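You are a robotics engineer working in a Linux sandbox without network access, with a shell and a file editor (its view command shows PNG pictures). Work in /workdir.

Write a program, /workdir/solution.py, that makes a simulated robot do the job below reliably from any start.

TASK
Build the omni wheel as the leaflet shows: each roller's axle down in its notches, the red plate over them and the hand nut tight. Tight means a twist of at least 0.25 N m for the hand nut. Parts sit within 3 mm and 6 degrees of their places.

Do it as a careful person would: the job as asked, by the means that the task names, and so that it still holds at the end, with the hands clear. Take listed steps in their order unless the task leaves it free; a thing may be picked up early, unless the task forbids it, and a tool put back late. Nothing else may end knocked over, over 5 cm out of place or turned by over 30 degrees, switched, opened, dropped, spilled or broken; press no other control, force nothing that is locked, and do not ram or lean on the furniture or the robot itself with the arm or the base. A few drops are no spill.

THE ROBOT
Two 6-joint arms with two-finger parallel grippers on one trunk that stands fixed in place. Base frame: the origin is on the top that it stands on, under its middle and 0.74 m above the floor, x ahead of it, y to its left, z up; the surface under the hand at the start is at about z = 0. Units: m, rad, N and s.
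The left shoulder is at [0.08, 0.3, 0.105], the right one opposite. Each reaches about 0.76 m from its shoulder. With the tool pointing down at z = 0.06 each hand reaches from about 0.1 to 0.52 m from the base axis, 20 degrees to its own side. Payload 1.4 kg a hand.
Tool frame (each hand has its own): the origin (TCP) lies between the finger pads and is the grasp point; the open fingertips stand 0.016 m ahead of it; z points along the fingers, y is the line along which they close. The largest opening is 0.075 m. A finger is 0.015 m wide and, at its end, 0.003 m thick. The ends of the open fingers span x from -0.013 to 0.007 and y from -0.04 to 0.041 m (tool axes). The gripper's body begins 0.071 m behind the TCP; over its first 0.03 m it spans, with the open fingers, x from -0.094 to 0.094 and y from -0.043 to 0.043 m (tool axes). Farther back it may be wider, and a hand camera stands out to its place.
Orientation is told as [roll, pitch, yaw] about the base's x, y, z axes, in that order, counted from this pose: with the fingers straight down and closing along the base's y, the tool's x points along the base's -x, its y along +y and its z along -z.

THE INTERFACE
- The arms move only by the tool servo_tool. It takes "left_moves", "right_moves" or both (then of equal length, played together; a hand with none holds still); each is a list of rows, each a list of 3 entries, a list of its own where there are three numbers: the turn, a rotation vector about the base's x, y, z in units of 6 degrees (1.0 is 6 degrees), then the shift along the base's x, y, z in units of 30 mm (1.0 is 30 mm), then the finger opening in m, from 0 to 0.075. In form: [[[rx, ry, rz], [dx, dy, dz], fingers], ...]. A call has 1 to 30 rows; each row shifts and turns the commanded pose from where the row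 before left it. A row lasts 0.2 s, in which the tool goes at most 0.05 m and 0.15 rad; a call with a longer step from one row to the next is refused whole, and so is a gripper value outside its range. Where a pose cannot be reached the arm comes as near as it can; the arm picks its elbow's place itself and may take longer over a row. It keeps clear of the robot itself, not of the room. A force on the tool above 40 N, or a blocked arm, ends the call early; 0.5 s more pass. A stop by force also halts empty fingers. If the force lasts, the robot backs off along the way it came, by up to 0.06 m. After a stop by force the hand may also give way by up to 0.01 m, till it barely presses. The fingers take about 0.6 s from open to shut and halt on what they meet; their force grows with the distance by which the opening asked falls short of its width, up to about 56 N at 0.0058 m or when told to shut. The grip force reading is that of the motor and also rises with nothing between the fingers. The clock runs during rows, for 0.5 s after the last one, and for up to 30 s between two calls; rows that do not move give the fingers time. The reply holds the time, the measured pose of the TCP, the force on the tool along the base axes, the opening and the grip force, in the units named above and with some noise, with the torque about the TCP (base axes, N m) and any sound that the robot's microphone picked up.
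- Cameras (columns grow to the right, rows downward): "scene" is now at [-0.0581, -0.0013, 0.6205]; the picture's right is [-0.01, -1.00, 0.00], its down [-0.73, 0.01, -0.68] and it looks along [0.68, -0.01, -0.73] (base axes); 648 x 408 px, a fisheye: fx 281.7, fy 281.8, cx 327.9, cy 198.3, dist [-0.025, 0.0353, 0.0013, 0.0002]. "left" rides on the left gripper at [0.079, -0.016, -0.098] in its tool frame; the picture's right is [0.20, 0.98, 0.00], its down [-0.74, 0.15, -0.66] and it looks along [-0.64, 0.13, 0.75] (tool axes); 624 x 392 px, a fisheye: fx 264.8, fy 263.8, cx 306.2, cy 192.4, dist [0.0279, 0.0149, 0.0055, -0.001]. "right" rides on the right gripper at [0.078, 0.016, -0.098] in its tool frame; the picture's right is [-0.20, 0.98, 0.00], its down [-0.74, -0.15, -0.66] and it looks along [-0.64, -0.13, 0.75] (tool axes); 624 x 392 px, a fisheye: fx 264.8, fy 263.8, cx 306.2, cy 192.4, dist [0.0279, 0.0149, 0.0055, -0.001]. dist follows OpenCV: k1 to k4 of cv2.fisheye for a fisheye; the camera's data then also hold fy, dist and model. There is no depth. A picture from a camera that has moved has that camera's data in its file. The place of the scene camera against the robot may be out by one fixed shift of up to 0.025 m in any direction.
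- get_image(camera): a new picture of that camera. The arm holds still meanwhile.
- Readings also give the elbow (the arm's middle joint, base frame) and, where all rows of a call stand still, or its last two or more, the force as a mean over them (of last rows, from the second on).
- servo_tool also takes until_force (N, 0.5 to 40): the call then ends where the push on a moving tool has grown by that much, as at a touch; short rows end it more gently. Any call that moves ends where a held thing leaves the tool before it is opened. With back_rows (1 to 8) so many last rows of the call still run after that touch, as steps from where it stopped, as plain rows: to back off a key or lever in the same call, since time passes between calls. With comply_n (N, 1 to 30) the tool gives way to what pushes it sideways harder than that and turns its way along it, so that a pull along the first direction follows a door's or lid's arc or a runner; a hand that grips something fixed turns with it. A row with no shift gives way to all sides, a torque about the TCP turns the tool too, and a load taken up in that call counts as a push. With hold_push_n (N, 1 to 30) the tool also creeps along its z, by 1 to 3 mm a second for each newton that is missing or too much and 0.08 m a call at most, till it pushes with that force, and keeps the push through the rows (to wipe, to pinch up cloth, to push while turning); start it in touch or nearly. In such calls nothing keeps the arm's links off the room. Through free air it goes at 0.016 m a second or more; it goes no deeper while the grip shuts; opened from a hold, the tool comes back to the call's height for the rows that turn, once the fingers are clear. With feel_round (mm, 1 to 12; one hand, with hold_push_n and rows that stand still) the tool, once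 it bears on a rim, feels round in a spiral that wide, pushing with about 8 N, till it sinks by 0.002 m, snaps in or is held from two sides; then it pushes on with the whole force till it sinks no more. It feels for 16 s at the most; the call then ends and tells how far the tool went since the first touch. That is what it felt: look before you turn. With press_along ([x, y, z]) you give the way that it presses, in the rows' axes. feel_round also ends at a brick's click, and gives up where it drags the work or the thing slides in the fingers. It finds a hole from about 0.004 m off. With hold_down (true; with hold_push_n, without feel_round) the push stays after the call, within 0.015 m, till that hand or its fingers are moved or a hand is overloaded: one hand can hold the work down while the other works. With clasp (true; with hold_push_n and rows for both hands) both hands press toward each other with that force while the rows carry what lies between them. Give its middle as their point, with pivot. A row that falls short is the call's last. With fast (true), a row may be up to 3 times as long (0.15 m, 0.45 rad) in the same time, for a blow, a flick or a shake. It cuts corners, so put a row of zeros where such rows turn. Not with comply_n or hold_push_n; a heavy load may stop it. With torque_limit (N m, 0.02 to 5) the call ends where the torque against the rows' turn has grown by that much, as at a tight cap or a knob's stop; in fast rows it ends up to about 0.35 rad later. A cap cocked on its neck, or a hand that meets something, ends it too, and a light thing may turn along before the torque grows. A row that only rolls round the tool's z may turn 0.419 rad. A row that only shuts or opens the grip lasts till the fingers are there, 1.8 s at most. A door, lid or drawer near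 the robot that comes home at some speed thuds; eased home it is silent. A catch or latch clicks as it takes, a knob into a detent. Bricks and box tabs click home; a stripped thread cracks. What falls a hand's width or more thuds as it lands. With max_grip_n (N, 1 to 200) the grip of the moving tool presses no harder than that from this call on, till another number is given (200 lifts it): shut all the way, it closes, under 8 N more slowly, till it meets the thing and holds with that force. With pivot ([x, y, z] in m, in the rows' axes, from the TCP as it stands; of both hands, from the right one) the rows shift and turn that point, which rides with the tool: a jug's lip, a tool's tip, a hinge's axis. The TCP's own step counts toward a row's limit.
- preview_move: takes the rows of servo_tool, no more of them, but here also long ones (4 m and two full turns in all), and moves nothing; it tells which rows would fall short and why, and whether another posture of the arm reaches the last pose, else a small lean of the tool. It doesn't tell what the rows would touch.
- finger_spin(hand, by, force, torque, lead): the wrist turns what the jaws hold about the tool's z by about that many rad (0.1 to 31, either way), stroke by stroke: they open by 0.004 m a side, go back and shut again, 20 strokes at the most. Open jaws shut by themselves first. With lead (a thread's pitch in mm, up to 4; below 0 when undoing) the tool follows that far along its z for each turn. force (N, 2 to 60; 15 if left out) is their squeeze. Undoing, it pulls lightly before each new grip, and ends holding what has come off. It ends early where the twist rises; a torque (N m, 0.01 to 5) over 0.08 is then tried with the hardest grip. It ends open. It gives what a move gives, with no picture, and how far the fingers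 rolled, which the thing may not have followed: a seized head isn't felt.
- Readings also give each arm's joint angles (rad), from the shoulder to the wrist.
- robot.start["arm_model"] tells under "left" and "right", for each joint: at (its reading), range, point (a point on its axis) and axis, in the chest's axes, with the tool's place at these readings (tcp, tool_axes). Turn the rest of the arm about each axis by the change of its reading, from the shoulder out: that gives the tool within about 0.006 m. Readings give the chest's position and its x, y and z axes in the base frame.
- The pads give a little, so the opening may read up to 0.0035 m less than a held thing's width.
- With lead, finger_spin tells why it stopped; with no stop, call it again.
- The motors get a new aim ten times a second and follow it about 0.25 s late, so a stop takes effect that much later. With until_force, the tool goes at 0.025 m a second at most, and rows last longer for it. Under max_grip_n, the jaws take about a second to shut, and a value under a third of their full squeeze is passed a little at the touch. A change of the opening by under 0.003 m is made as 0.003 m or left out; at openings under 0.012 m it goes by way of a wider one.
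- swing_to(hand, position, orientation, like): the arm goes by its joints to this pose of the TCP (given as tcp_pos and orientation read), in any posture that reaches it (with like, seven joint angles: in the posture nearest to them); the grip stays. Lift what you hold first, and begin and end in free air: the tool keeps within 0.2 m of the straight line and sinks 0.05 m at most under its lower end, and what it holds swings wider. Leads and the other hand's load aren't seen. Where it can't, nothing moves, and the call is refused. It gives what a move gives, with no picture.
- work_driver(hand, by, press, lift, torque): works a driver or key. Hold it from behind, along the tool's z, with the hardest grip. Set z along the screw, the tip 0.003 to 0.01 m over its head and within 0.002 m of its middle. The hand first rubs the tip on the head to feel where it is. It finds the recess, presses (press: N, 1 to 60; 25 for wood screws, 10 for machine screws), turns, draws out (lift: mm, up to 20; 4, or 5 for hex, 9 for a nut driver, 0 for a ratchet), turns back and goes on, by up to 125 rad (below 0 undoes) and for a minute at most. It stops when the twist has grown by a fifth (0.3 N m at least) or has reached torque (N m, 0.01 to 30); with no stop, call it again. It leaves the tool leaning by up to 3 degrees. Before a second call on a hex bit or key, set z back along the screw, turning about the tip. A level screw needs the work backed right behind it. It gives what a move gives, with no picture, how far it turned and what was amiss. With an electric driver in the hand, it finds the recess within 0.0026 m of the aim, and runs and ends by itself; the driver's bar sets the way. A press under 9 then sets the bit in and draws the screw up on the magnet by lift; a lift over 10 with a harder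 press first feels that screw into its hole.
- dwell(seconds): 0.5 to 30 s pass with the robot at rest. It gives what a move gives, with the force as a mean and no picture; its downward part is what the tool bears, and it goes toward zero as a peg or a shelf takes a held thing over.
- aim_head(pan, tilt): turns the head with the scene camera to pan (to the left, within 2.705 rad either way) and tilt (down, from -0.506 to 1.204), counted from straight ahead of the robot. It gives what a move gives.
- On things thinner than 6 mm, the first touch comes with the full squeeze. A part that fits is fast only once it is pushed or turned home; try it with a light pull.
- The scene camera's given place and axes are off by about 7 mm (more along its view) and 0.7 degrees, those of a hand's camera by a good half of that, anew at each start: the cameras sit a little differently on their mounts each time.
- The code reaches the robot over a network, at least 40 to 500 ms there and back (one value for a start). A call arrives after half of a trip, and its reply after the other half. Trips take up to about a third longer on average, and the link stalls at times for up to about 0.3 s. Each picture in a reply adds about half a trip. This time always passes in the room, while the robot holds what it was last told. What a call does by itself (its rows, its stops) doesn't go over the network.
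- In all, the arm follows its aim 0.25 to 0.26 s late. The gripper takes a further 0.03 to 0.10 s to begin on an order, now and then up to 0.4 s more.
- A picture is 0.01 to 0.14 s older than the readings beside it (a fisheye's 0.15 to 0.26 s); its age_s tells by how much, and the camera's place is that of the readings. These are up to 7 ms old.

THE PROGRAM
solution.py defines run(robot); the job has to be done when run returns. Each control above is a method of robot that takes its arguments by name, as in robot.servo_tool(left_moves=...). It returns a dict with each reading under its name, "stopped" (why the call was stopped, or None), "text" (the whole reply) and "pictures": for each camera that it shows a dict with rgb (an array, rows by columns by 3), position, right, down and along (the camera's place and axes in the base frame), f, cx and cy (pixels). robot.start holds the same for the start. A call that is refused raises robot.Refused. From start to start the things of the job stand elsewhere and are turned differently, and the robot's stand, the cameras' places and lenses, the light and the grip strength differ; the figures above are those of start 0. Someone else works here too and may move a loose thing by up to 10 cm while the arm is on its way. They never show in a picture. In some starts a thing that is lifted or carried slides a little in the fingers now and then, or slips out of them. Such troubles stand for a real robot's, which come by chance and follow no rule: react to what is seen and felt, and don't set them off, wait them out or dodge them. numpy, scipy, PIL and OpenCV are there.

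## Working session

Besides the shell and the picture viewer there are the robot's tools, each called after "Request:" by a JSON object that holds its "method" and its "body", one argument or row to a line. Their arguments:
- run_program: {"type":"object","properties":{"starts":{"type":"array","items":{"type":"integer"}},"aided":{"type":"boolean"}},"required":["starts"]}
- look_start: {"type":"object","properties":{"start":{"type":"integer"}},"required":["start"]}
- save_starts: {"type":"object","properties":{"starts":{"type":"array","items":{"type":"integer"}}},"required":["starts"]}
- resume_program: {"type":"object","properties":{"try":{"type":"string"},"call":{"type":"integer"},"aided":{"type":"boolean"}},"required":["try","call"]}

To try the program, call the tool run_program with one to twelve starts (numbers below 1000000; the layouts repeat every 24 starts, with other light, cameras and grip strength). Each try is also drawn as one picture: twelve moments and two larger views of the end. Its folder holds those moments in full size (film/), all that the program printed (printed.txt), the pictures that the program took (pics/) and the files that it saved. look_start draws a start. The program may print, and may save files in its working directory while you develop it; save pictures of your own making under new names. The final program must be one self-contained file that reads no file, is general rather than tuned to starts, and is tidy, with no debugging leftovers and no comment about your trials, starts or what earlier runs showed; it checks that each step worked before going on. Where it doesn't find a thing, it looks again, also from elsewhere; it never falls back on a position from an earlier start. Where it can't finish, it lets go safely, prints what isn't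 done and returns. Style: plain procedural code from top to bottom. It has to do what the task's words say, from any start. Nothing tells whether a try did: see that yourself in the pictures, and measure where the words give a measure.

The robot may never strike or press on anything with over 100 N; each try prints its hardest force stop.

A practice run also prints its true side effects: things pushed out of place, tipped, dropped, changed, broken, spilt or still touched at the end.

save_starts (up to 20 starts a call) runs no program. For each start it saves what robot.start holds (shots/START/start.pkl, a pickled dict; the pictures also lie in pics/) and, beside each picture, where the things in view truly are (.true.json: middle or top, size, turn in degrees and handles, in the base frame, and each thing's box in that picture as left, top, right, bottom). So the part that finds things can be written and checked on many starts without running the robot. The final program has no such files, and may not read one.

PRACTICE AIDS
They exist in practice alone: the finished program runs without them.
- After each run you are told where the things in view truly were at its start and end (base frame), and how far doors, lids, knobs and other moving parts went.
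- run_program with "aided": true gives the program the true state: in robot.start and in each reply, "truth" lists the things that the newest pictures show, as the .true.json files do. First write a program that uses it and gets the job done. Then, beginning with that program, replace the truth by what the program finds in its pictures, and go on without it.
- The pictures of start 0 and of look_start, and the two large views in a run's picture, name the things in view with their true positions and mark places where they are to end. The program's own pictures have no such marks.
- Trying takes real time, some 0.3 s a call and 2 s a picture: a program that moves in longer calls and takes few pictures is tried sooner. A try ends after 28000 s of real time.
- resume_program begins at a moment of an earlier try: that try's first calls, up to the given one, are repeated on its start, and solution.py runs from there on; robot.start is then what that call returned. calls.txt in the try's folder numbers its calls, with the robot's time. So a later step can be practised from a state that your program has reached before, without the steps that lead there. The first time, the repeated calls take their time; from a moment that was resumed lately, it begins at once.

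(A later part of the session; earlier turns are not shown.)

View /workdir/dev/m.png

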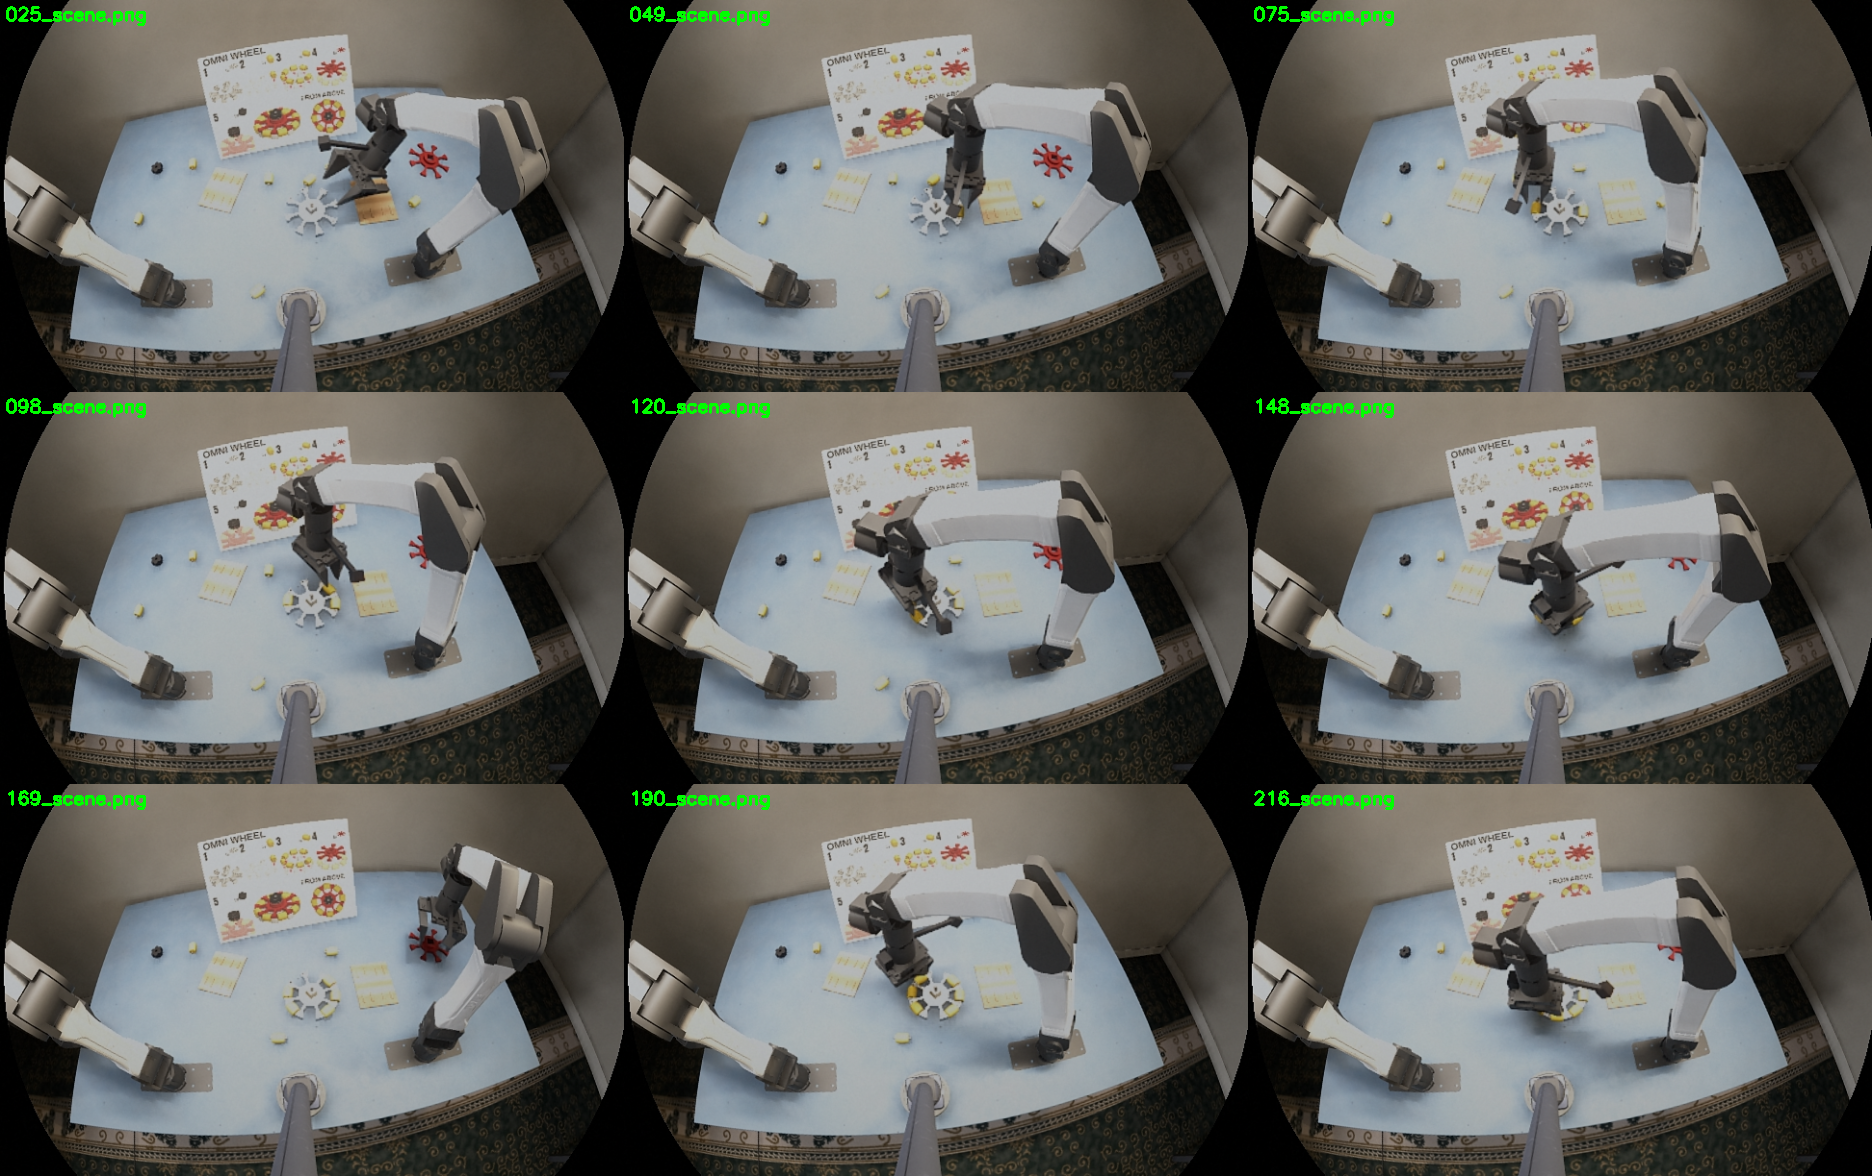

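```bash
cd /workdir; cat clean.sh; ./clean.sh; awk 'length>120' solution.py | wc -l; grep -c "debug\|DBG" solution.py; wc -l solution.py; diff sol_clean_041.py solution.py
```

```text
#!/bin/bash
# the finished solution.py
cd /workdir; for f in src/[a-y]_*.py; do grep -v '#DBG$' $f; echo; echo; done | python -c "
import sys,re
s=re.sub(r'\n{4,}','\n\n\n',sys.stdin.read()).rstrip()+'\n'
open('solution.py','w').write(s)"; python -m py_compile solution.py; wc solution.py
 1617 10911 82664 solution.py
0
0
1617 solution.py
277c277,279
<     view["table"] = view["blue"] | (blue > 245) & (blue > red - 2)
---
>     white = np.percentile([red, green, blue], 99, axis=(1, 2))
>     view["glare"] = high > 0.9 * (255 if close else white.max())
>     view["table"] = view["blue"] | (blue / white[2] > np.maximum(red / white[0] - 0.012, 0.85))
391c393
<     pale = (view["bright"] > 230) & (view[kind] > max(np.percentile(view[kind][around], 90), 0) + 10)
---
>     pale = view["glare"] & (view[kind] > max(np.percentile(view[kind][around], 90), 0) + 10)
1222,1227c1224,1229
< def put_down(job, arm):
<     """Lays what a hand holds on a bare place of the table where the building arm can get at it from all sides."""
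<     kind, builder = arm["held"]["kind"], dict(job["builder"], held=None)
<     room = cv2.distanceTransform(np.uint8(job["bare"]), cv2.DIST_L2, 5)[::4, ::4] * 5 * MM
<     places = job["grid"][::4, ::4] + REST_HEIGHT[kind] * Z
<     costs = 150 * np.maximum(RADIUS[kind] + 25 * MM - room, 0) + 3 * norm(places - tool_of(arm)[:3, 3], axis=-1)
---
> def resting_places(job, arm):
>     """Places on the table for a held part, and costs that favour bare ones near both that arm and the builder."""
>     kind = arm["held"]["kind"]
>     room = cv2.distanceTransform(np.uint8(job["bare"]), cv2.DIST_L2, 5)[::4, ::4].ravel() * 5 * MM
>     places = job["grid"][::4, ::4].reshape(-1, 3) + REST_HEIGHT[kind] * Z
>     costs = 150 * np.maximum(RADIUS[kind] + 25 * MM - room, 0) + 3 * norm(places - tool_of(arm)[:3, 3], axis=1)
1229,1235c1231,1239
<     costs += 40 * np.maximum(abs(norm(places - builder["base"], axis=-1) - 0.32) - 0.12 + RADIUS[kind], 0)
<     index, yaw, tilt = combinations(np.argsort(costs.ravel())[:150], np.arange(12) * 30 * DEG, [0, 8 * DEG])
<     spots = pose(turn(Z, yaw), places.reshape(-1, 3)[index])
<     upward = arm["held"]["pose"][2, :3]
<     less_slanted = pose(turn(unit(np.cross(Z, upward)), tilt), np.outer(tilt * RADIUS[kind], Z))
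<     tools = spots @ less_slanted @ inv(arm["held"]["pose"])
<     costs = costs.ravel()[index] + 30 * tilt + effort(job, arm, raised(tools, 4 * MM), arm["width"] + 12 * MM)
---
>     costs += 40 * np.maximum(abs(norm(places - job["builder"]["base"], axis=1) - 0.32) - 0.12 + RADIUS[kind], 0)
>     costs += 40 * np.maximum(norm(places - arm["base"], axis=1) - 0.48, 0)
>     on_table = inside_table(job, places) > RADIUS[kind]
>     return places[on_table], costs[on_table]
> 
> 
> def laying_pose(job, arm):
>     """The tool pose that lays a held part down so that the building arm can get at it from all sides."""
>     kind, builder, upward = arm["held"]["kind"], dict(job["builder"], held=None), arm["held"]["pose"][2, :3]
1237,1242c1241,1258
<     best = np.argsort(costs)[:300]
<     efforts = [effort(dict(job, arms=[builder]), builder, spots[best] @ hold, 56 * MM) for hold in square]
<     costs = costs[best] + np.sort(np.minimum(efforts, 12), axis=0)[:len(square) // 2].mean(axis=0)
<     if not np.isfinite(costs.min()):
<         raise RuntimeError(f"there is no place to put the {kind} down")
<     tool = tools[best[costs.argmin()]]
---
>     places, costs = resting_places(job, arm)
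>     for first in range(0, len(places), 150):
>         index, yaw, tilt = combinations(np.argsort(costs)[first:first + 150], np.arange(12) * 30 * DEG, [0, 8 * DEG])
>         spots = pose(turn(Z, yaw), places[index])
>         less_slanted = pose(turn(unit(np.cross(Z, upward)), tilt), np.outer(tilt * RADIUS[kind], Z))
>         tools = spots @ less_slanted @ inv(arm["held"]["pose"])
>         totals = costs[index] + 30 * tilt + effort(job, arm, raised(tools, 4 * MM), arm["width"] + 12 * MM)
>         if np.isfinite(totals.min()):
>             best = np.argsort(totals)[:300]
>             efforts = [effort(dict(job, arms=[builder]), builder, spots[best] @ hold, 56 * MM) for hold in square]
>             totals = totals[best] + np.sort(np.minimum(efforts, 12), axis=0)[:len(square) // 2].mean(axis=0)
>             return tools[best[totals.argmin()]]
>     raise RuntimeError(f"there is no place to put the {kind} down")
> 
> 
> def put_down(job, arm):
>     """Lays what a hand holds on the table, and notes it on the map."""
>     kind, tool = arm["held"]["kind"], laying_pose(job, arm)
```

```bash
cd /workdir; cp solution.py sol_clean_043.py; cp -r src src_v10; ls runs | tail -5
```

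```text
041_start154
041_start156
041_start157
041_start158
042_start157
```

Request:
{"method": "run_program", "body": {
  "starts": [157,192,193,194,195,196,197,198,199,200,201,202]
}}

```text
start 157: the program ran to its end; ended at 1205 s after 522 calls; force stops 0; side effects: none; picture: runs/043_start157/film.png
truly, at the start (base frame, m): omni wheel hub middle [0.188, -0.052, 0.026], turned 31.0 degrees; rubber roller middle [0.438, 0.279, 0.012], turned -174.0 degrees; rubber roller middle [0.35, 0.048, 0.012], turned -6.0 degrees; rubber roller middle [0.27, 0.434, 0.012], turned 167.0 degrees; rubber roller middle [0.056, 0.09, 0.012], turned 126.0 degrees; rubber roller middle [0.228, -0.32, 0.012], turned 120.0 degrees; rubber roller middle [0.365, -0.122, 0.012], turned 91.0 degrees; rubber roller middle [0.331, -0.059, 0.012], turned 130.0 degrees; rubber roller middle [0.395, -0.286, 0.012], turned 105.0 degrees; clamp plate middle [0.364, -0.422, 0.009], turned 73.0 degrees; hand nut middle [0.445, 0.408, 0.009], turned 129.0 degrees; roller rack middle [0.342, 0.18, 0.004], turned -111.0 degrees; roller rack middle [0.254, -0.215, 0.004], turned -90.0 degrees; leaflet middle [0.567, -0.005, 0.133], turned -83.0 degrees
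truly, at the end (base frame, m): omni wheel hub middle [0.193, -0.054, 0.026], turned -113.0 degrees; rubber roller middle [0.246, -0.077, 0.014], turned -113.0 degrees; rubber roller middle [0.247, -0.032, 0.014], turned -68.0 degrees; rubber roller middle [0.215, -0.001, 0.014], turned -23.0 degrees; rubber roller middle [0.139, -0.076, 0.014], turned -68.0 degrees; rubber roller middle [0.139, -0.032, 0.014], turned 67.0 degrees; rubber roller middle [0.17, -0.108, 0.014], turned -23.0 degrees; rubber roller middle [0.214, -0.108, 0.014], turned 22.0 degrees; rubber roller middle [0.171, 0.0, 0.014], turned 22.0 degrees; clamp plate middle [0.192, -0.054, 0.026], turned -23.0 degrees; hand nut middle [0.193, -0.054, 0.044], turned 10.0 degrees; roller rack middle [0.254, -0.215, 0.004], turned -90.0 degrees; leaflet middle [0.567, -0.005, 0.133], turned -83.0 degrees; roller rack middle [0.342, 0.18, 0.004], turned -111.0 degrees
The wheel is built; the nut took 0.40 N m.

start 192: the program ran to its end; ended at 1094 s after 458 calls; force stops 0; side effects: none; picture: runs/043_start192/film.png
truly, at the start (base frame, m): omni wheel hub middle [0.162, -0.098, 0.026], turned 165.0 degrees; rubber roller middle [0.183, 0.206, 0.012], turned -128.0 degrees; rubber roller middle [0.078, 0.095, 0.012], turned -33.0 degrees; rubber roller middle [0.367, 0.214, 0.012], turned -145.0 degrees; rubber roller middle [0.152, 0.048, 0.012], turned 82.0 degrees; rubber roller middle [0.164, -0.229, 0.012], turned 134.0 degrees; rubber roller middle [0.28, -0.181, 0.012], turned 175.0 degrees; rubber roller middle [0.313, -0.348, 0.014], turned 168.0 degrees; rubber roller middle [0.318, -0.07, 0.012], turned 114.0 degrees; clamp plate middle [0.224, -0.514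, 0.009], turned -101.0 degrees; hand nut middle [0.349, 0.025, 0.009], turned -76.0 degrees; roller rack middle [0.391, -0.314, 0.004], turned -92.0 degrees; roller rack middle [0.254, 0.115, 0.004], turned -90.0 degrees; leaflet middle [0.552, -0.008, 0.133], turned -87.0 degrees
truly, at the end (base frame, m): omni wheel hub middle [0.161, -0.105, 0.026], turned 27.0 degrees; rubber roller middle [0.213, -0.079, 0.014], turned 117.0 degrees; rubber roller middle [0.216, -0.123, 0.014], turned 73.0 degrees; rubber roller middle [0.179, -0.05, 0.014], turned 162.0 degrees; rubber roller middle [0.143, -0.16, 0.014], turned -18.0 degrees; rubber roller middle [0.134, -0.054, 0.014], turned 27.0 degrees; rubber roller middle [0.106, -0.087, 0.014], turned 72.0 degrees; rubber roller middle [0.11, -0.132, 0.014], turned 118.0 degrees; rubber roller middle [0.188, -0.157, 0.014], turned -153.0 degrees; clamp plate middle [0.161, -0.105, 0.026], turned -63.0 degrees; hand nut middle [0.161, -0.105, 0.044], turned -44.0 degrees; roller rack middle [0.391, -0.314, 0.004], turned -92.0 degrees; leaflet middle [0.552, -0.008, 0.133], turned -87.0 degrees; roller rack middle [0.254, 0.115, 0.004], turned -90.0 degrees
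The wheel is built; the nut took 0.50 N m.

start 193: the program ran to its end; ended at 4904 s after 1458 calls; force stops 0; side effects: none; picture: runs/043_start193/film.png
truly, at the start (base frame, m): omni wheel hub middle [0.331, -0.255, 0.026], turned 37.0 degrees; rubber roller middle [0.195, -0.333, 0.012], turned 37.0 degrees; rubber roller middle [0.128, 0.072, 0.012], turned 158.0 degrees; rubber roller middle [0.307, -0.101, 0.012], turned -22.0 degrees; rubber roller middle [0.246, -0.047, 0.012], turned -67.0 degrees; rubber roller middle [0.154, -0.246, 0.012], turned -138.0 degrees; rubber roller middle [0.406, -0.18, 0.012], turned -25.0 degrees; rubber roller middle [0.268, -0.498, 0.012], turned 73.0 degrees; rubber roller middle [0.41, -0.507, 0.012], turned 26.0 degrees; clamp plate middle [0.652, -0.438, 0.009], turned 117.0 degrees; hand nut middle [0.088, -0.014, 0.009], turned 125.0 degrees; leaflet middle [0.483, -0.05, 0.133], turned -46.0 degrees; roller rack middle [0.473, -0.397, 0.004], turned -45.0 degrees; roller rack middle [0.169, -0.093, 0.004], turned -45.0 degrees
truly, at the end (base frame, m): omni wheel hub middle [0.331, -0.255, 0.026], turned 37.0 degrees; rubber roller middle [0.274, -0.247, 0.014], turned 82.0 degrees; rubber roller middle [0.388, -0.264, 0.014], turned 81.0 degrees; rubber roller middle [0.285, -0.29, 0.014], turned -54.0 degrees; rubber roller middle [0.297, -0.208, 0.014], turned -143.0 degrees; rubber roller middle [0.378, -0.221, 0.014], turned 127.0 degrees; rubber roller middle [0.34, -0.198, 0.014], turned -8.0 degrees; rubber roller middle [0.322, -0.312, 0.014], turned 172.0 degrees; rubber roller middle [0.366, -0.302, 0.014], turned 36.0 degrees; clamp plate middle [0.331, -0.255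, 0.026], turned 126.0 degrees; hand nut middle [0.088, -0.014, 0.009], turned 125.0 degrees; roller rack middle [0.473, -0.397, 0.004], turned -45.0 degrees; roller rack middle [0.169, -0.093, 0.004], turned -45.0 degrees; leaflet middle [0.483, -0.05, 0.133], turned -46.0 degrees
Setback: the nut is not where it was last seen
Setback: the nut is not where it was last seen
Setback: the nut is not where it was last seen
Setback: the nut is not where it was last seen
Setback: the nut is not where it was last seen
Setback: the nut is not where it was last seen
Setback: the nut is not where it was last seen
Setback: the nut is not where it was last seen
Setback: the nut is not where it was last seen
Setback: the nut is not where it was last seen
Setback: the nut is not where it was last seen
Setback: the nut is not where it was last seen
Setback: the nut is not where it was last seen
Setback: the nut is not where it was last seen
Setback: the nut is not where it was last seen
Setback: the nut is not where it was last seen
Setback: the nut is not where it was last seen
Setback: the nut is not where it was last seen
Setback: the nut is not where it was last seen
Setback: the nut is not where it was last seen
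Setback: the nut is not where it was last seen
Setback: the nut is not where it was last seen
Parking elsewhere: the left arm fell short by 258 mm
Setback: the nut is not where it was last seen
Setback: the nut is not where it was last seen
Setback: the nut is not where it was last seen
Setback: the nut is not where it was last seen
Setback: the nut is not where it was last seen
Setback: the nut is not where it was last seen
Setback: the nut is not where it was last seen
Setback: the nut is not where it was last seen
Not done: the hand nut is not tight.

start 194: the program ran to its end; ended at 1060 s after 472 calls; force stops 0; side effects: none; picture: runs/043_start194/film.png
truly, at the start (base frame, m): omni wheel hub middle [0.251, -0.227, 0.026], turned -13.0 degrees; rubber roller middle [0.148, -0.136, 0.017], turned 82.0 degrees; rubber roller middle [0.319, -0.111, 0.012], turned -15.0 degrees; rubber roller middle [0.345, -0.014, 0.012], turned -46.0 degrees; rubber roller middle [0.396, -0.195, 0.012], turned -32.0 degrees; rubber roller middle [0.313, -0.393, 0.012], turned 103.0 degrees; rubber roller middle [0.381, -0.07, 0.012], turned 133.0 degrees; rubber roller middle [0.491, -0.179, 0.012], turned -153.0 degrees; rubber roller middle [0.41, -0.13, 0.012], turned -52.0 degrees; clamp plate middle [0.609, -0.238, 0.009], turned 42.0 degrees; hand nut middle [0.274, 0.087, 0.009], turned 158.0 degrees; roller rack middle [0.473, -0.326, 0.004], turned -45.0 degrees; leaflet middle [0.514, 0.103, 0.133], turned -42.0 degrees; roller rack middle [0.135, -0.089, 0.004], turned -16.0 degrees
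truly, at the end (base frame, m): omni wheel hub middle [0.258, -0.23, 0.026], turned -142.0 degrees; rubber roller middle [0.303, -0.194, 0.014], turned -53.0 degrees; rubber roller middle [0.293, -0.276, 0.014], turned -142.0 degrees; rubber roller middle [0.212, -0.265, 0.014], turned 127.0 degrees; rubber roller middle [0.315, -0.237, 0.014], turned -97.0 degrees; rubber roller middle [0.25, -0.288, 0.014], turned -7.0 degrees; rubber roller middle [0.222, -0.184, 0.014], turned -143.0 degrees; rubber roller middle [0.2, -0.223, 0.014], turned 83.0 degrees; rubber roller middle [0.265, -0.172, 0.014], turned 172.0 degrees; clamp plate middle [0.257, -0.23, 0.026], turned -53.0 degrees; hand nut middle [0.258, -0.23, 0.044], turned 170.0 degrees; roller rack middle [0.473, -0.326, 0.004], turned -45.0 degrees; roller rack middle [0.134, -0.089, 0.004], turned -16.0 degrees; leaflet middle [0.514, 0.103, 0.133], turned -42.0 degrees
Setback: the right arm was stopped: stopped in row 6 (right hand): the held thing left the tool; the commanded pose is now the measured one
Setback: the right arm was stopped: stopped in row 7 (right hand): the held thing left the tool; the commanded pose is now the measured one
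Looking again: the plate lies loose on the hub
The wheel is built; the nut took 0.47 N m.

start 195: the program ran to its end; ended at 933 s after 463 calls; force stops 0; side effects: none; picture: runs/043_start195/film.png
truly, at the start (base frame, m): omni wheel hub middle [0.309, -0.296, 0.026], turned 52.0 degrees; rubber roller middle [0.245, -0.133, 0.012], turned -6.0 degrees; rubber roller middle [0.134, -0.14, 0.012], turned -7.0 degrees; rubber roller middle [0.454, -0.139, 0.012], turned -92.0 degrees; rubber roller middle [0.376, -0.106, 0.012], turned -50.0 degrees; rubber roller middle [0.708, -0.264, 0.012], turned -136.0 degrees; rubber roller middle [0.575, -0.363, 0.012], turned -97.0 degrees; rubber roller middle [0.625, -0.276, 0.012], turned -97.0 degrees; rubber roller middle [0.392, -0.197, 0.012], turned -68.0 degrees; clamp plate middle [0.563, -0.578, 0.009], turned -20.0 degrees; hand nut middle [0.038, 0.104, 0.009], turned -61.0 degrees; roller rack middle [0.473, -0.326, 0.004], turned -45.0 degrees; leaflet middle [0.481, 0.097, 0.133], turned -53.0 degrees; roller rack middle [0.169, -0.022, 0.004], turned -45.0 degrees
truly, at the end (base frame, m): omni wheel hub middle [0.314, -0.307, 0.026], turned -135.0 degrees; rubber roller middle [0.355, -0.266, 0.014], turned 135.0 degrees; rubber roller middle [0.314, -0.365, 0.014], turned 0.0 degrees; rubber roller middle [0.273, -0.267, 0.014], turned 45.0 degrees; rubber roller middle [0.256, -0.308, 0.014], turned 90.0 degrees; rubber roller middle [0.355, -0.348, 0.014], turned 45.0 degrees; rubber roller middle [0.314, -0.249, 0.014], turned 180.0 degrees; rubber roller middle [0.372, -0.307, 0.014], turned 90.0 degrees; rubber roller middle [0.273, -0.348, 0.014], turned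 135.0 degrees; clamp plate middle [0.314, -0.307, 0.026], turned 135.0 degrees; hand nut middle [0.314, -0.307, 0.044], turned -160.0 degrees; roller rack middle [0.473, -0.326, 0.004], turned -45.0 degrees; roller rack middle [0.169, -0.022, 0.004], turned -45.0 degrees; leaflet middle [0.481, 0.097, 0.133], turned -53.0 degrees
The wheel is built; the nut took 0.48 N m.

start 196: the program ran to its end; ended at 1059 s after 458 calls; force stops 0; side effects: none; picture: runs/043_start196/film.png
truly, at the start (base frame, m): omni wheel hub middle [0.385, -0.181, 0.026], turned -33.0 degrees; rubber roller middle [0.297, 0.124, 0.012], turned 119.0 degrees; rubber roller middle [0.263, -0.246, 0.012], turned 106.0 degrees; rubber roller middle [0.139, -0.206, 0.012], turned 36.0 degrees; rubber roller middle [0.252, -0.111, 0.012], turned 58.0 degrees; rubber roller middle [0.366, -0.036, 0.012], turned -64.0 degrees; rubber roller middle [0.431, -0.552, 0.012], turned -62.0 degrees; rubber roller middle [0.312, -0.418, 0.012], turned -71.0 degrees; rubber roller middle [0.548, -0.219, 0.012], turned 95.0 degrees; clamp plate middle [0.671, -0.386, 0.009], turned 169.0 degrees; hand nut middle [0.123, 0.204, 0.009], turned -68.0 degrees; roller rack middle [0.473, -0.326, 0.004], turned -45.0 degrees; leaflet middle [0.613, -0.005, 0.133], turned -42.0 degrees; roller rack middle [0.169, -0.022, 0.004], turned -45.0 degrees
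truly, at the end (base frame, m): omni wheel hub middle [0.386, -0.168, 0.026], turned 163.0 degrees; rubber roller middle [0.359, -0.117, 0.014], turned -153.0 degrees; rubber roller middle [0.437, -0.14, 0.014], turned -62.0 degrees; rubber roller middle [0.369, -0.223, 0.014], turned 162.0 degrees; rubber roller middle [0.441, -0.184, 0.014], turned -108.0 degrees; rubber roller middle [0.331, -0.15, 0.014], turned 73.0 degrees; rubber roller middle [0.413, -0.219, 0.014], turned -152.0 degrees; rubber roller middle [0.403, -0.112, 0.014], turned 162.0 degrees; rubber roller middle [0.334, -0.195, 0.014], turned -63.0 degrees; clamp plate middle [0.386, -0.168, 0.026], turned 73.0 degrees; hand nut middle [0.386, -0.168, 0.044], turned -178.0 degrees; roller rack middle [0.473, -0.326, 0.004], turned -45.0 degrees; roller rack middle [0.169, -0.022, 0.004], turned -45.0 degrees; leaflet middle [0.613, -0.005, 0.133], turned -42.0 degrees
The wheel is built; the nut took 0.47 N m.

start 197: the program ran to its end; ended at 1066 s after 432 calls; force stops 0; side effects: none; picture: runs/043_start197/film.png
truly, at the start (base frame, m): omni wheel hub middle [0.308, -0.277, 0.026], turned -56.0 degrees; rubber roller middle [0.486, -0.203, 0.012], turned -168.0 degrees; rubber roller middle [0.379, -0.119, 0.012], turned -126.0 degrees; rubber roller middle [0.115, -0.02, 0.012], turned -169.0 degrees; rubber roller middle [0.393, -0.201, 0.012], turned -96.0 degrees; rubber roller middle [0.417, -0.434, 0.012], turned -106.0 degrees; rubber roller middle [0.585, -0.278, 0.012], turned -65.0 degrees; rubber roller middle [0.777, -0.349, 0.012], turned -167.0 degrees; rubber roller middle [0.521, -0.509, 0.012], turned -134.0 degrees; clamp plate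 middle [0.626, -0.596, 0.009], turned -49.0 degrees; hand nut middle [0.261, 0.122, 0.009], turned 161.0 degrees; roller rack middle [0.508, -0.361, 0.004], turned -45.0 degrees; leaflet middle [0.626, -0.05, 0.133], turned -37.0 degrees; roller rack middle [0.204, -0.057, 0.004], turned -45.0 degrees
truly, at the end (base frame, m): omni wheel hub middle [0.311, -0.274, 0.026], turned 161.0 degrees; rubber roller middle [0.335, -0.326, 0.014], turned 25.0 degrees; rubber roller middle [0.365, -0.293, 0.014], turned 71.0 degrees; rubber roller middle [0.291, -0.328, 0.014], turned -20.0 degrees; rubber roller middle [0.258, -0.299, 0.014], turned 115.0 degrees; rubber roller middle [0.363, -0.249, 0.014], turned 115.0 degrees; rubber roller middle [0.256, -0.254, 0.014], turned 70.0 degrees; rubber roller middle [0.33, -0.219, 0.014], turned -20.0 degrees; rubber roller middle [0.286, -0.221, 0.014], turned 25.0 degrees; clamp plate middle [0.311, -0.274, 0.026], turned 160.0 degrees; hand nut middle [0.311, -0.274, 0.044], turned 136.0 degrees; roller rack middle [0.508, -0.361, 0.004], turned -45.0 degrees; roller rack middle [0.204, -0.057, 0.004], turned -45.0 degrees
The wheel is built; the nut took 0.48 N m.

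start 198: the program ran to its end; ended at 1002 s after 494 calls; force stops 0; side effects: none; picture: runs/043_start198/film.png
truly, at the start (base frame, m): omni wheel hub middle [0.365, -0.12, 0.026], turned -45.0 degrees; rubber roller middle [0.184, -0.134, 0.012], turned 27.0 degrees; rubber roller middle [0.296, -0.027, 0.012], turned 17.0 degrees; rubber roller middle [-0.014, 0.216, 0.012], turned 99.0 degrees; rubber roller middle [0.105, 0.069, 0.012], turned 173.0 degrees; rubber roller middle [0.441, -0.225, 0.012], turned -99.0 degrees; rubber roller middle [0.595, -0.332, 0.012], turned 6.0 degrees; rubber roller middle [0.301, -0.331, 0.012], turned -146.0 degrees; rubber roller middle [0.233, -0.184, 0.012], turned -117.0 degrees; clamp plate middle [0.674, -0.438, 0.009], turned 121.0 degrees; hand nut middle [0.224, 0.155, 0.009], turned 124.0 degrees; roller rack middle [0.473, -0.326, 0.004], turned -45.0 degrees; leaflet middle [0.531, 0.063, 0.133], turned -34.0 degrees; roller rack middle [0.169, -0.022, 0.004], turned -45.0 degrees
truly, at the end (base frame, m): omni wheel hub middle [0.367, -0.127, 0.026], turned 143.0 degrees; rubber roller middle [0.402, -0.081, 0.014], turned 142.0 degrees; rubber roller middle [0.375, -0.185, 0.014], turned -172.0 degrees; rubber roller middle [0.413, -0.162, 0.014], turned 53.0 degrees; rubber roller middle [0.332, -0.174, 0.014], turned -38.0 degrees; rubber roller middle [0.309, -0.135, 0.014], turned 97.0 degrees; rubber roller middle [0.321, -0.092, 0.014], turned -127.0 degrees; rubber roller middle [0.359, -0.07, 0.014], turned -173.0 degrees; rubber roller middle [0.424, -0.119, 0.014], turned 98.0 degrees; clamp plate middle [0.367, -0.127, 0.026], turned -37.0 degrees; hand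 nut middle [0.367, -0.127, 0.044], turned 3.0 degrees; roller rack middle [0.473, -0.326, 0.004], turned -45.0 degrees; roller rack middle [0.169, -0.022, 0.004], turned -45.0 degrees; leaflet middle [0.531, 0.063, 0.133], turned -34.0 degrees
Setback: the roller is not where it was last seen
The wheel is built; the nut took 0.38 N m.

start 199: the program ran to its end; ended at 896 s after 449 calls; force stops 0; side effects: none; picture: runs/043_start199/film.png
truly, at the start (base frame, m): omni wheel hub middle [0.312, -0.253, 0.026], turned 136.0 degrees; rubber roller middle [0.112, -0.081, 0.017], turned -133.0 degrees; rubber roller middle [0.197, -0.031, 0.012], turned -19.0 degrees; rubber roller middle [0.256, -0.392, 0.012], turned -57.0 degrees; rubber roller middle [0.282, -0.125, 0.012], turned 61.0 degrees; rubber roller middle [0.553, -0.437, 0.012], turned -159.0 degrees; rubber roller middle [0.184, -0.488, 0.012], turned -19.0 degrees; rubber roller middle [0.49, -0.309, 0.012], turned 32.0 degrees; rubber roller middle [0.601, -0.536, 0.012], turned 13.0 degrees; clamp plate middle [0.453, -0.58, 0.009], turned 125.0 degrees; hand nut middle [0.15, -0.256, 0.009], turned 84.0 degrees; leaflet middle [0.363, -0.004, 0.133], turned -45.0 degrees; roller rack middle [0.402, -0.397, 0.004], turned -45.0 degrees; roller rack middle [0.098, -0.093, 0.004], turned -45.0 degrees
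truly, at the end (base frame, m): omni wheel hub middle [0.321, -0.258, 0.026], turned -3.0 degrees; rubber roller middle [0.282, -0.216, 0.014], turned 42.0 degrees; rubber roller middle [0.364, -0.22, 0.014], turned 132.0 degrees; rubber roller middle [0.324, -0.201, 0.014], turned 177.0 degrees; rubber roller middle [0.379, -0.261, 0.014], turned -93.0 degrees; rubber roller middle [0.278, -0.296, 0.014], turned 132.0 degrees; rubber roller middle [0.36, -0.301, 0.014], turned -138.0 degrees; rubber roller middle [0.264, -0.256, 0.014], turned -93.0 degrees; rubber roller middle [0.318, -0.316, 0.014], turned 177.0 degrees; clamp plate middle [0.321, -0.258, 0.026], turned -3.0 degrees; hand nut middle [0.321, -0.258, 0.044], turned 82.0 degrees; roller rack middle [0.402, -0.397, 0.004], turned -45.0 degrees; leaflet middle [0.363, -0.004, 0.133], turned -45.0 degrees; roller rack middle [0.099, -0.093, 0.004], turned -45.0 degrees
The wheel is built; the nut took 0.43 N m.

start 200: the program ran to its end; ended at 1038 s after 474 calls; force stops 0; side effects: none; picture: runs/043_start200/film.png
truly, at the start (base frame, m): omni wheel hub middle [0.335, -0.166, 0.026], turned 85.0 degrees; rubber roller middle [0.147, -0.061, 0.012], turned 4.0 degrees; rubber roller middle [0.359, 0.165, 0.012], turned 117.0 degrees; rubber roller middle [0.349, -0.271, 0.012], turned -12.0 degrees; rubber roller middle [0.359, -0.04, 0.012], turned 38.0 degrees; rubber roller middle [0.196, -0.303, 0.012], turned -163.0 degrees; rubber roller middle [0.091, -0.496, 0.012], turned -56.0 degrees; rubber roller middle [0.213, -0.2, 0.012], turned -87.0 degrees; rubber roller middle [0.416, -0.439, 0.012], turned 26.0 degrees; clamp plate middle [0.194, -0.599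, 0.009], turned 178.0 degrees; hand nut middle [0.376, 0.088, 0.009], turned -30.0 degrees; roller rack middle [0.246, -0.425, 0.004], turned -66.0 degrees; leaflet middle [0.555, -0.116, 0.133], turned -79.0 degrees; roller rack middle [0.254, 0.015, 0.004], turned -90.0 degrees
truly, at the end (base frame, m): omni wheel hub middle [0.339, -0.163, 0.026], turned -40.0 degrees; rubber roller middle [0.335, -0.105, 0.014], turned -176.0 degrees; rubber roller middle [0.343, -0.221, 0.014], turned 5.0 degrees; rubber roller middle [0.281, -0.168, 0.014], turned -85.0 degrees; rubber roller middle [0.397, -0.159, 0.014], turned -86.0 degrees; rubber roller middle [0.383, -0.201, 0.014], turned 49.0 degrees; rubber roller middle [0.295, -0.125, 0.014], turned -130.0 degrees; rubber roller middle [0.377, -0.119, 0.014], turned 139.0 degrees; rubber roller middle [0.302, -0.207, 0.014], turned -41.0 degrees; clamp plate middle [0.339, -0.163, 0.026], turned 140.0 degrees; hand nut middle [0.339, -0.163, 0.044], turned -8.0 degrees; roller rack middle [0.246, -0.425, 0.004], turned -66.0 degrees; leaflet middle [0.555, -0.116, 0.133], turned -79.0 degrees; roller rack middle [0.254, 0.015, 0.004], turned -90.0 degrees
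Setback: the right arm was stopped: stopped in row 8 (right hand): the held thing left the tool; the commanded pose is now the measured one
The wheel is built; the nut took 0.40 N m.

start 201: the program ran to its end; ended at 871 s after 438 calls; force stops 0; side effects: none; picture: runs/043_start201/film.png
truly, at the start (base frame, m): omni wheel hub middle [0.269, -0.307, 0.026], turned -83.0 degrees; rubber roller middle [0.273, -0.015, 0.012], turned -7.0 degrees; rubber roller middle [0.338, -0.182, 0.012], turned 147.0 degrees; rubber roller middle [0.188, -0.079, 0.017], turned 35.0 degrees; rubber roller middle [0.43, -0.206, 0.012], turned -118.0 degrees; rubber roller middle [0.579, -0.24, 0.012], turned -61.0 degrees; rubber roller middle [0.473, -0.112, 0.012], turned -36.0 degrees; rubber roller middle [0.509, -0.182, 0.012], turned 42.0 degrees; rubber roller middle [0.403, -0.43, 0.012], turned -125.0 degrees; clamp plate middle [0.628, -0.536, 0.009], turned 87.0 degrees; hand nut middle [0.127, 0.089, 0.009], turned 154.0 degrees; roller rack middle [0.508, -0.361, 0.004], turned -45.0 degrees; leaflet middle [0.548, 0.057, 0.133], turned -33.0 degrees; roller rack middle [0.158, -0.073, 0.004], turned -16.0 degrees
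truly, at the end (base frame, m): omni wheel hub middle [0.269, -0.31, 0.026], turned -165.0 degrees; rubber roller middle [0.284, -0.366, 0.014], turned -165.0 degrees; rubber roller middle [0.319, -0.339, 0.014], turned 60.0 degrees; rubber roller middle [0.324, -0.295, 0.014], turned -75.0 degrees; rubber roller middle [0.24, -0.361, 0.014], turned 150.0 degrees; rubber roller middle [0.254, -0.254, 0.014], turned 15.0 degrees; rubber roller middle [0.218, -0.282, 0.014], turned -120.0 degrees; rubber roller middle [0.297, -0.26, 0.014], turned -30.0 degrees; rubber roller middle [0.213, -0.326, 0.014], turned 105.0 degrees; clamp plate middle [0.269, -0.31, 0.026], turned 15.0 degrees; hand nut middle [0.269, -0.31, 0.044], turned 66.0 degrees; roller rack middle [0.508, -0.361, 0.004], turned -45.0 degrees; roller rack middle [0.157, -0.073, 0.004], turned -16.0 degrees; leaflet middle [0.548, 0.057, 0.133], turned -33.0 degrees
The wheel is built; the nut took 0.43 N m.

start 202: the program ran to its end; ended at 986 s after 451 calls; force stops 0; side effects: none; picture: runs/043_start202/film.png
truly, at the start (base frame, m): omni wheel hub middle [0.386, -0.14, 0.026], turned 151.0 degrees; rubber roller middle [0.162, -0.215, 0.012], turned 59.0 degrees; rubber roller middle [0.217, -0.231, 0.012], turned -131.0 degrees; rubber roller middle [0.281, 0.188, 0.012], turned -130.0 degrees; rubber roller middle [0.317, -0.033, 0.012], turned -175.0 degrees; rubber roller middle [0.332, -0.285, 0.012], turned -104.0 degrees; rubber roller middle [0.291, -0.389, 0.012], turned -110.0 degrees; rubber roller middle [0.547, -0.204, 0.012], turned 129.0 degrees; rubber roller middle [0.458, -0.378, 0.017], turned 44.0 degrees; clamp plate middle [0.607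, -0.409, 0.009], turned -134.0 degrees; hand nut middle [0.202, 0.116, 0.009], turned 60.0 degrees; roller rack middle [0.473, -0.326, 0.004], turned -45.0 degrees; leaflet middle [0.552, 0.059, 0.133], turned -35.0 degrees; roller rack middle [0.169, -0.022, 0.004], turned -45.0 degrees
truly, at the end (base frame, m): omni wheel hub middle [0.391, -0.136, 0.026], turned 1.0 degrees; rubber roller middle [0.351, -0.179, 0.014], turned -44.0 degrees; rubber roller middle [0.449, -0.136, 0.014], turned 91.0 degrees; rubber roller middle [0.35, -0.097, 0.014], turned 46.0 degrees; rubber roller middle [0.392, -0.194, 0.014], turned 1.0 degrees; rubber roller middle [0.432, -0.095, 0.014], turned 136.0 degrees; rubber roller middle [0.39, -0.079, 0.014], turned -179.0 degrees; rubber roller middle [0.433, -0.177, 0.014], turned 46.0 degrees; rubber roller middle [0.333, -0.138, 0.014], turned -89.0 degrees; clamp plate middle [0.391, -0.136, 0.026], turned -179.0 degrees; hand nut middle [0.391, -0.136, 0.044], turned 26.0 degrees; roller rack middle [0.473, -0.327, 0.004], turned -45.0 degrees; roller rack middle [0.169, -0.022, 0.004], turned -45.0 degrees; leaflet middle [0.552, 0.059, 0.133], turned -35.0 degrees
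The wheel is built; the nut took 0.43 N m.
```

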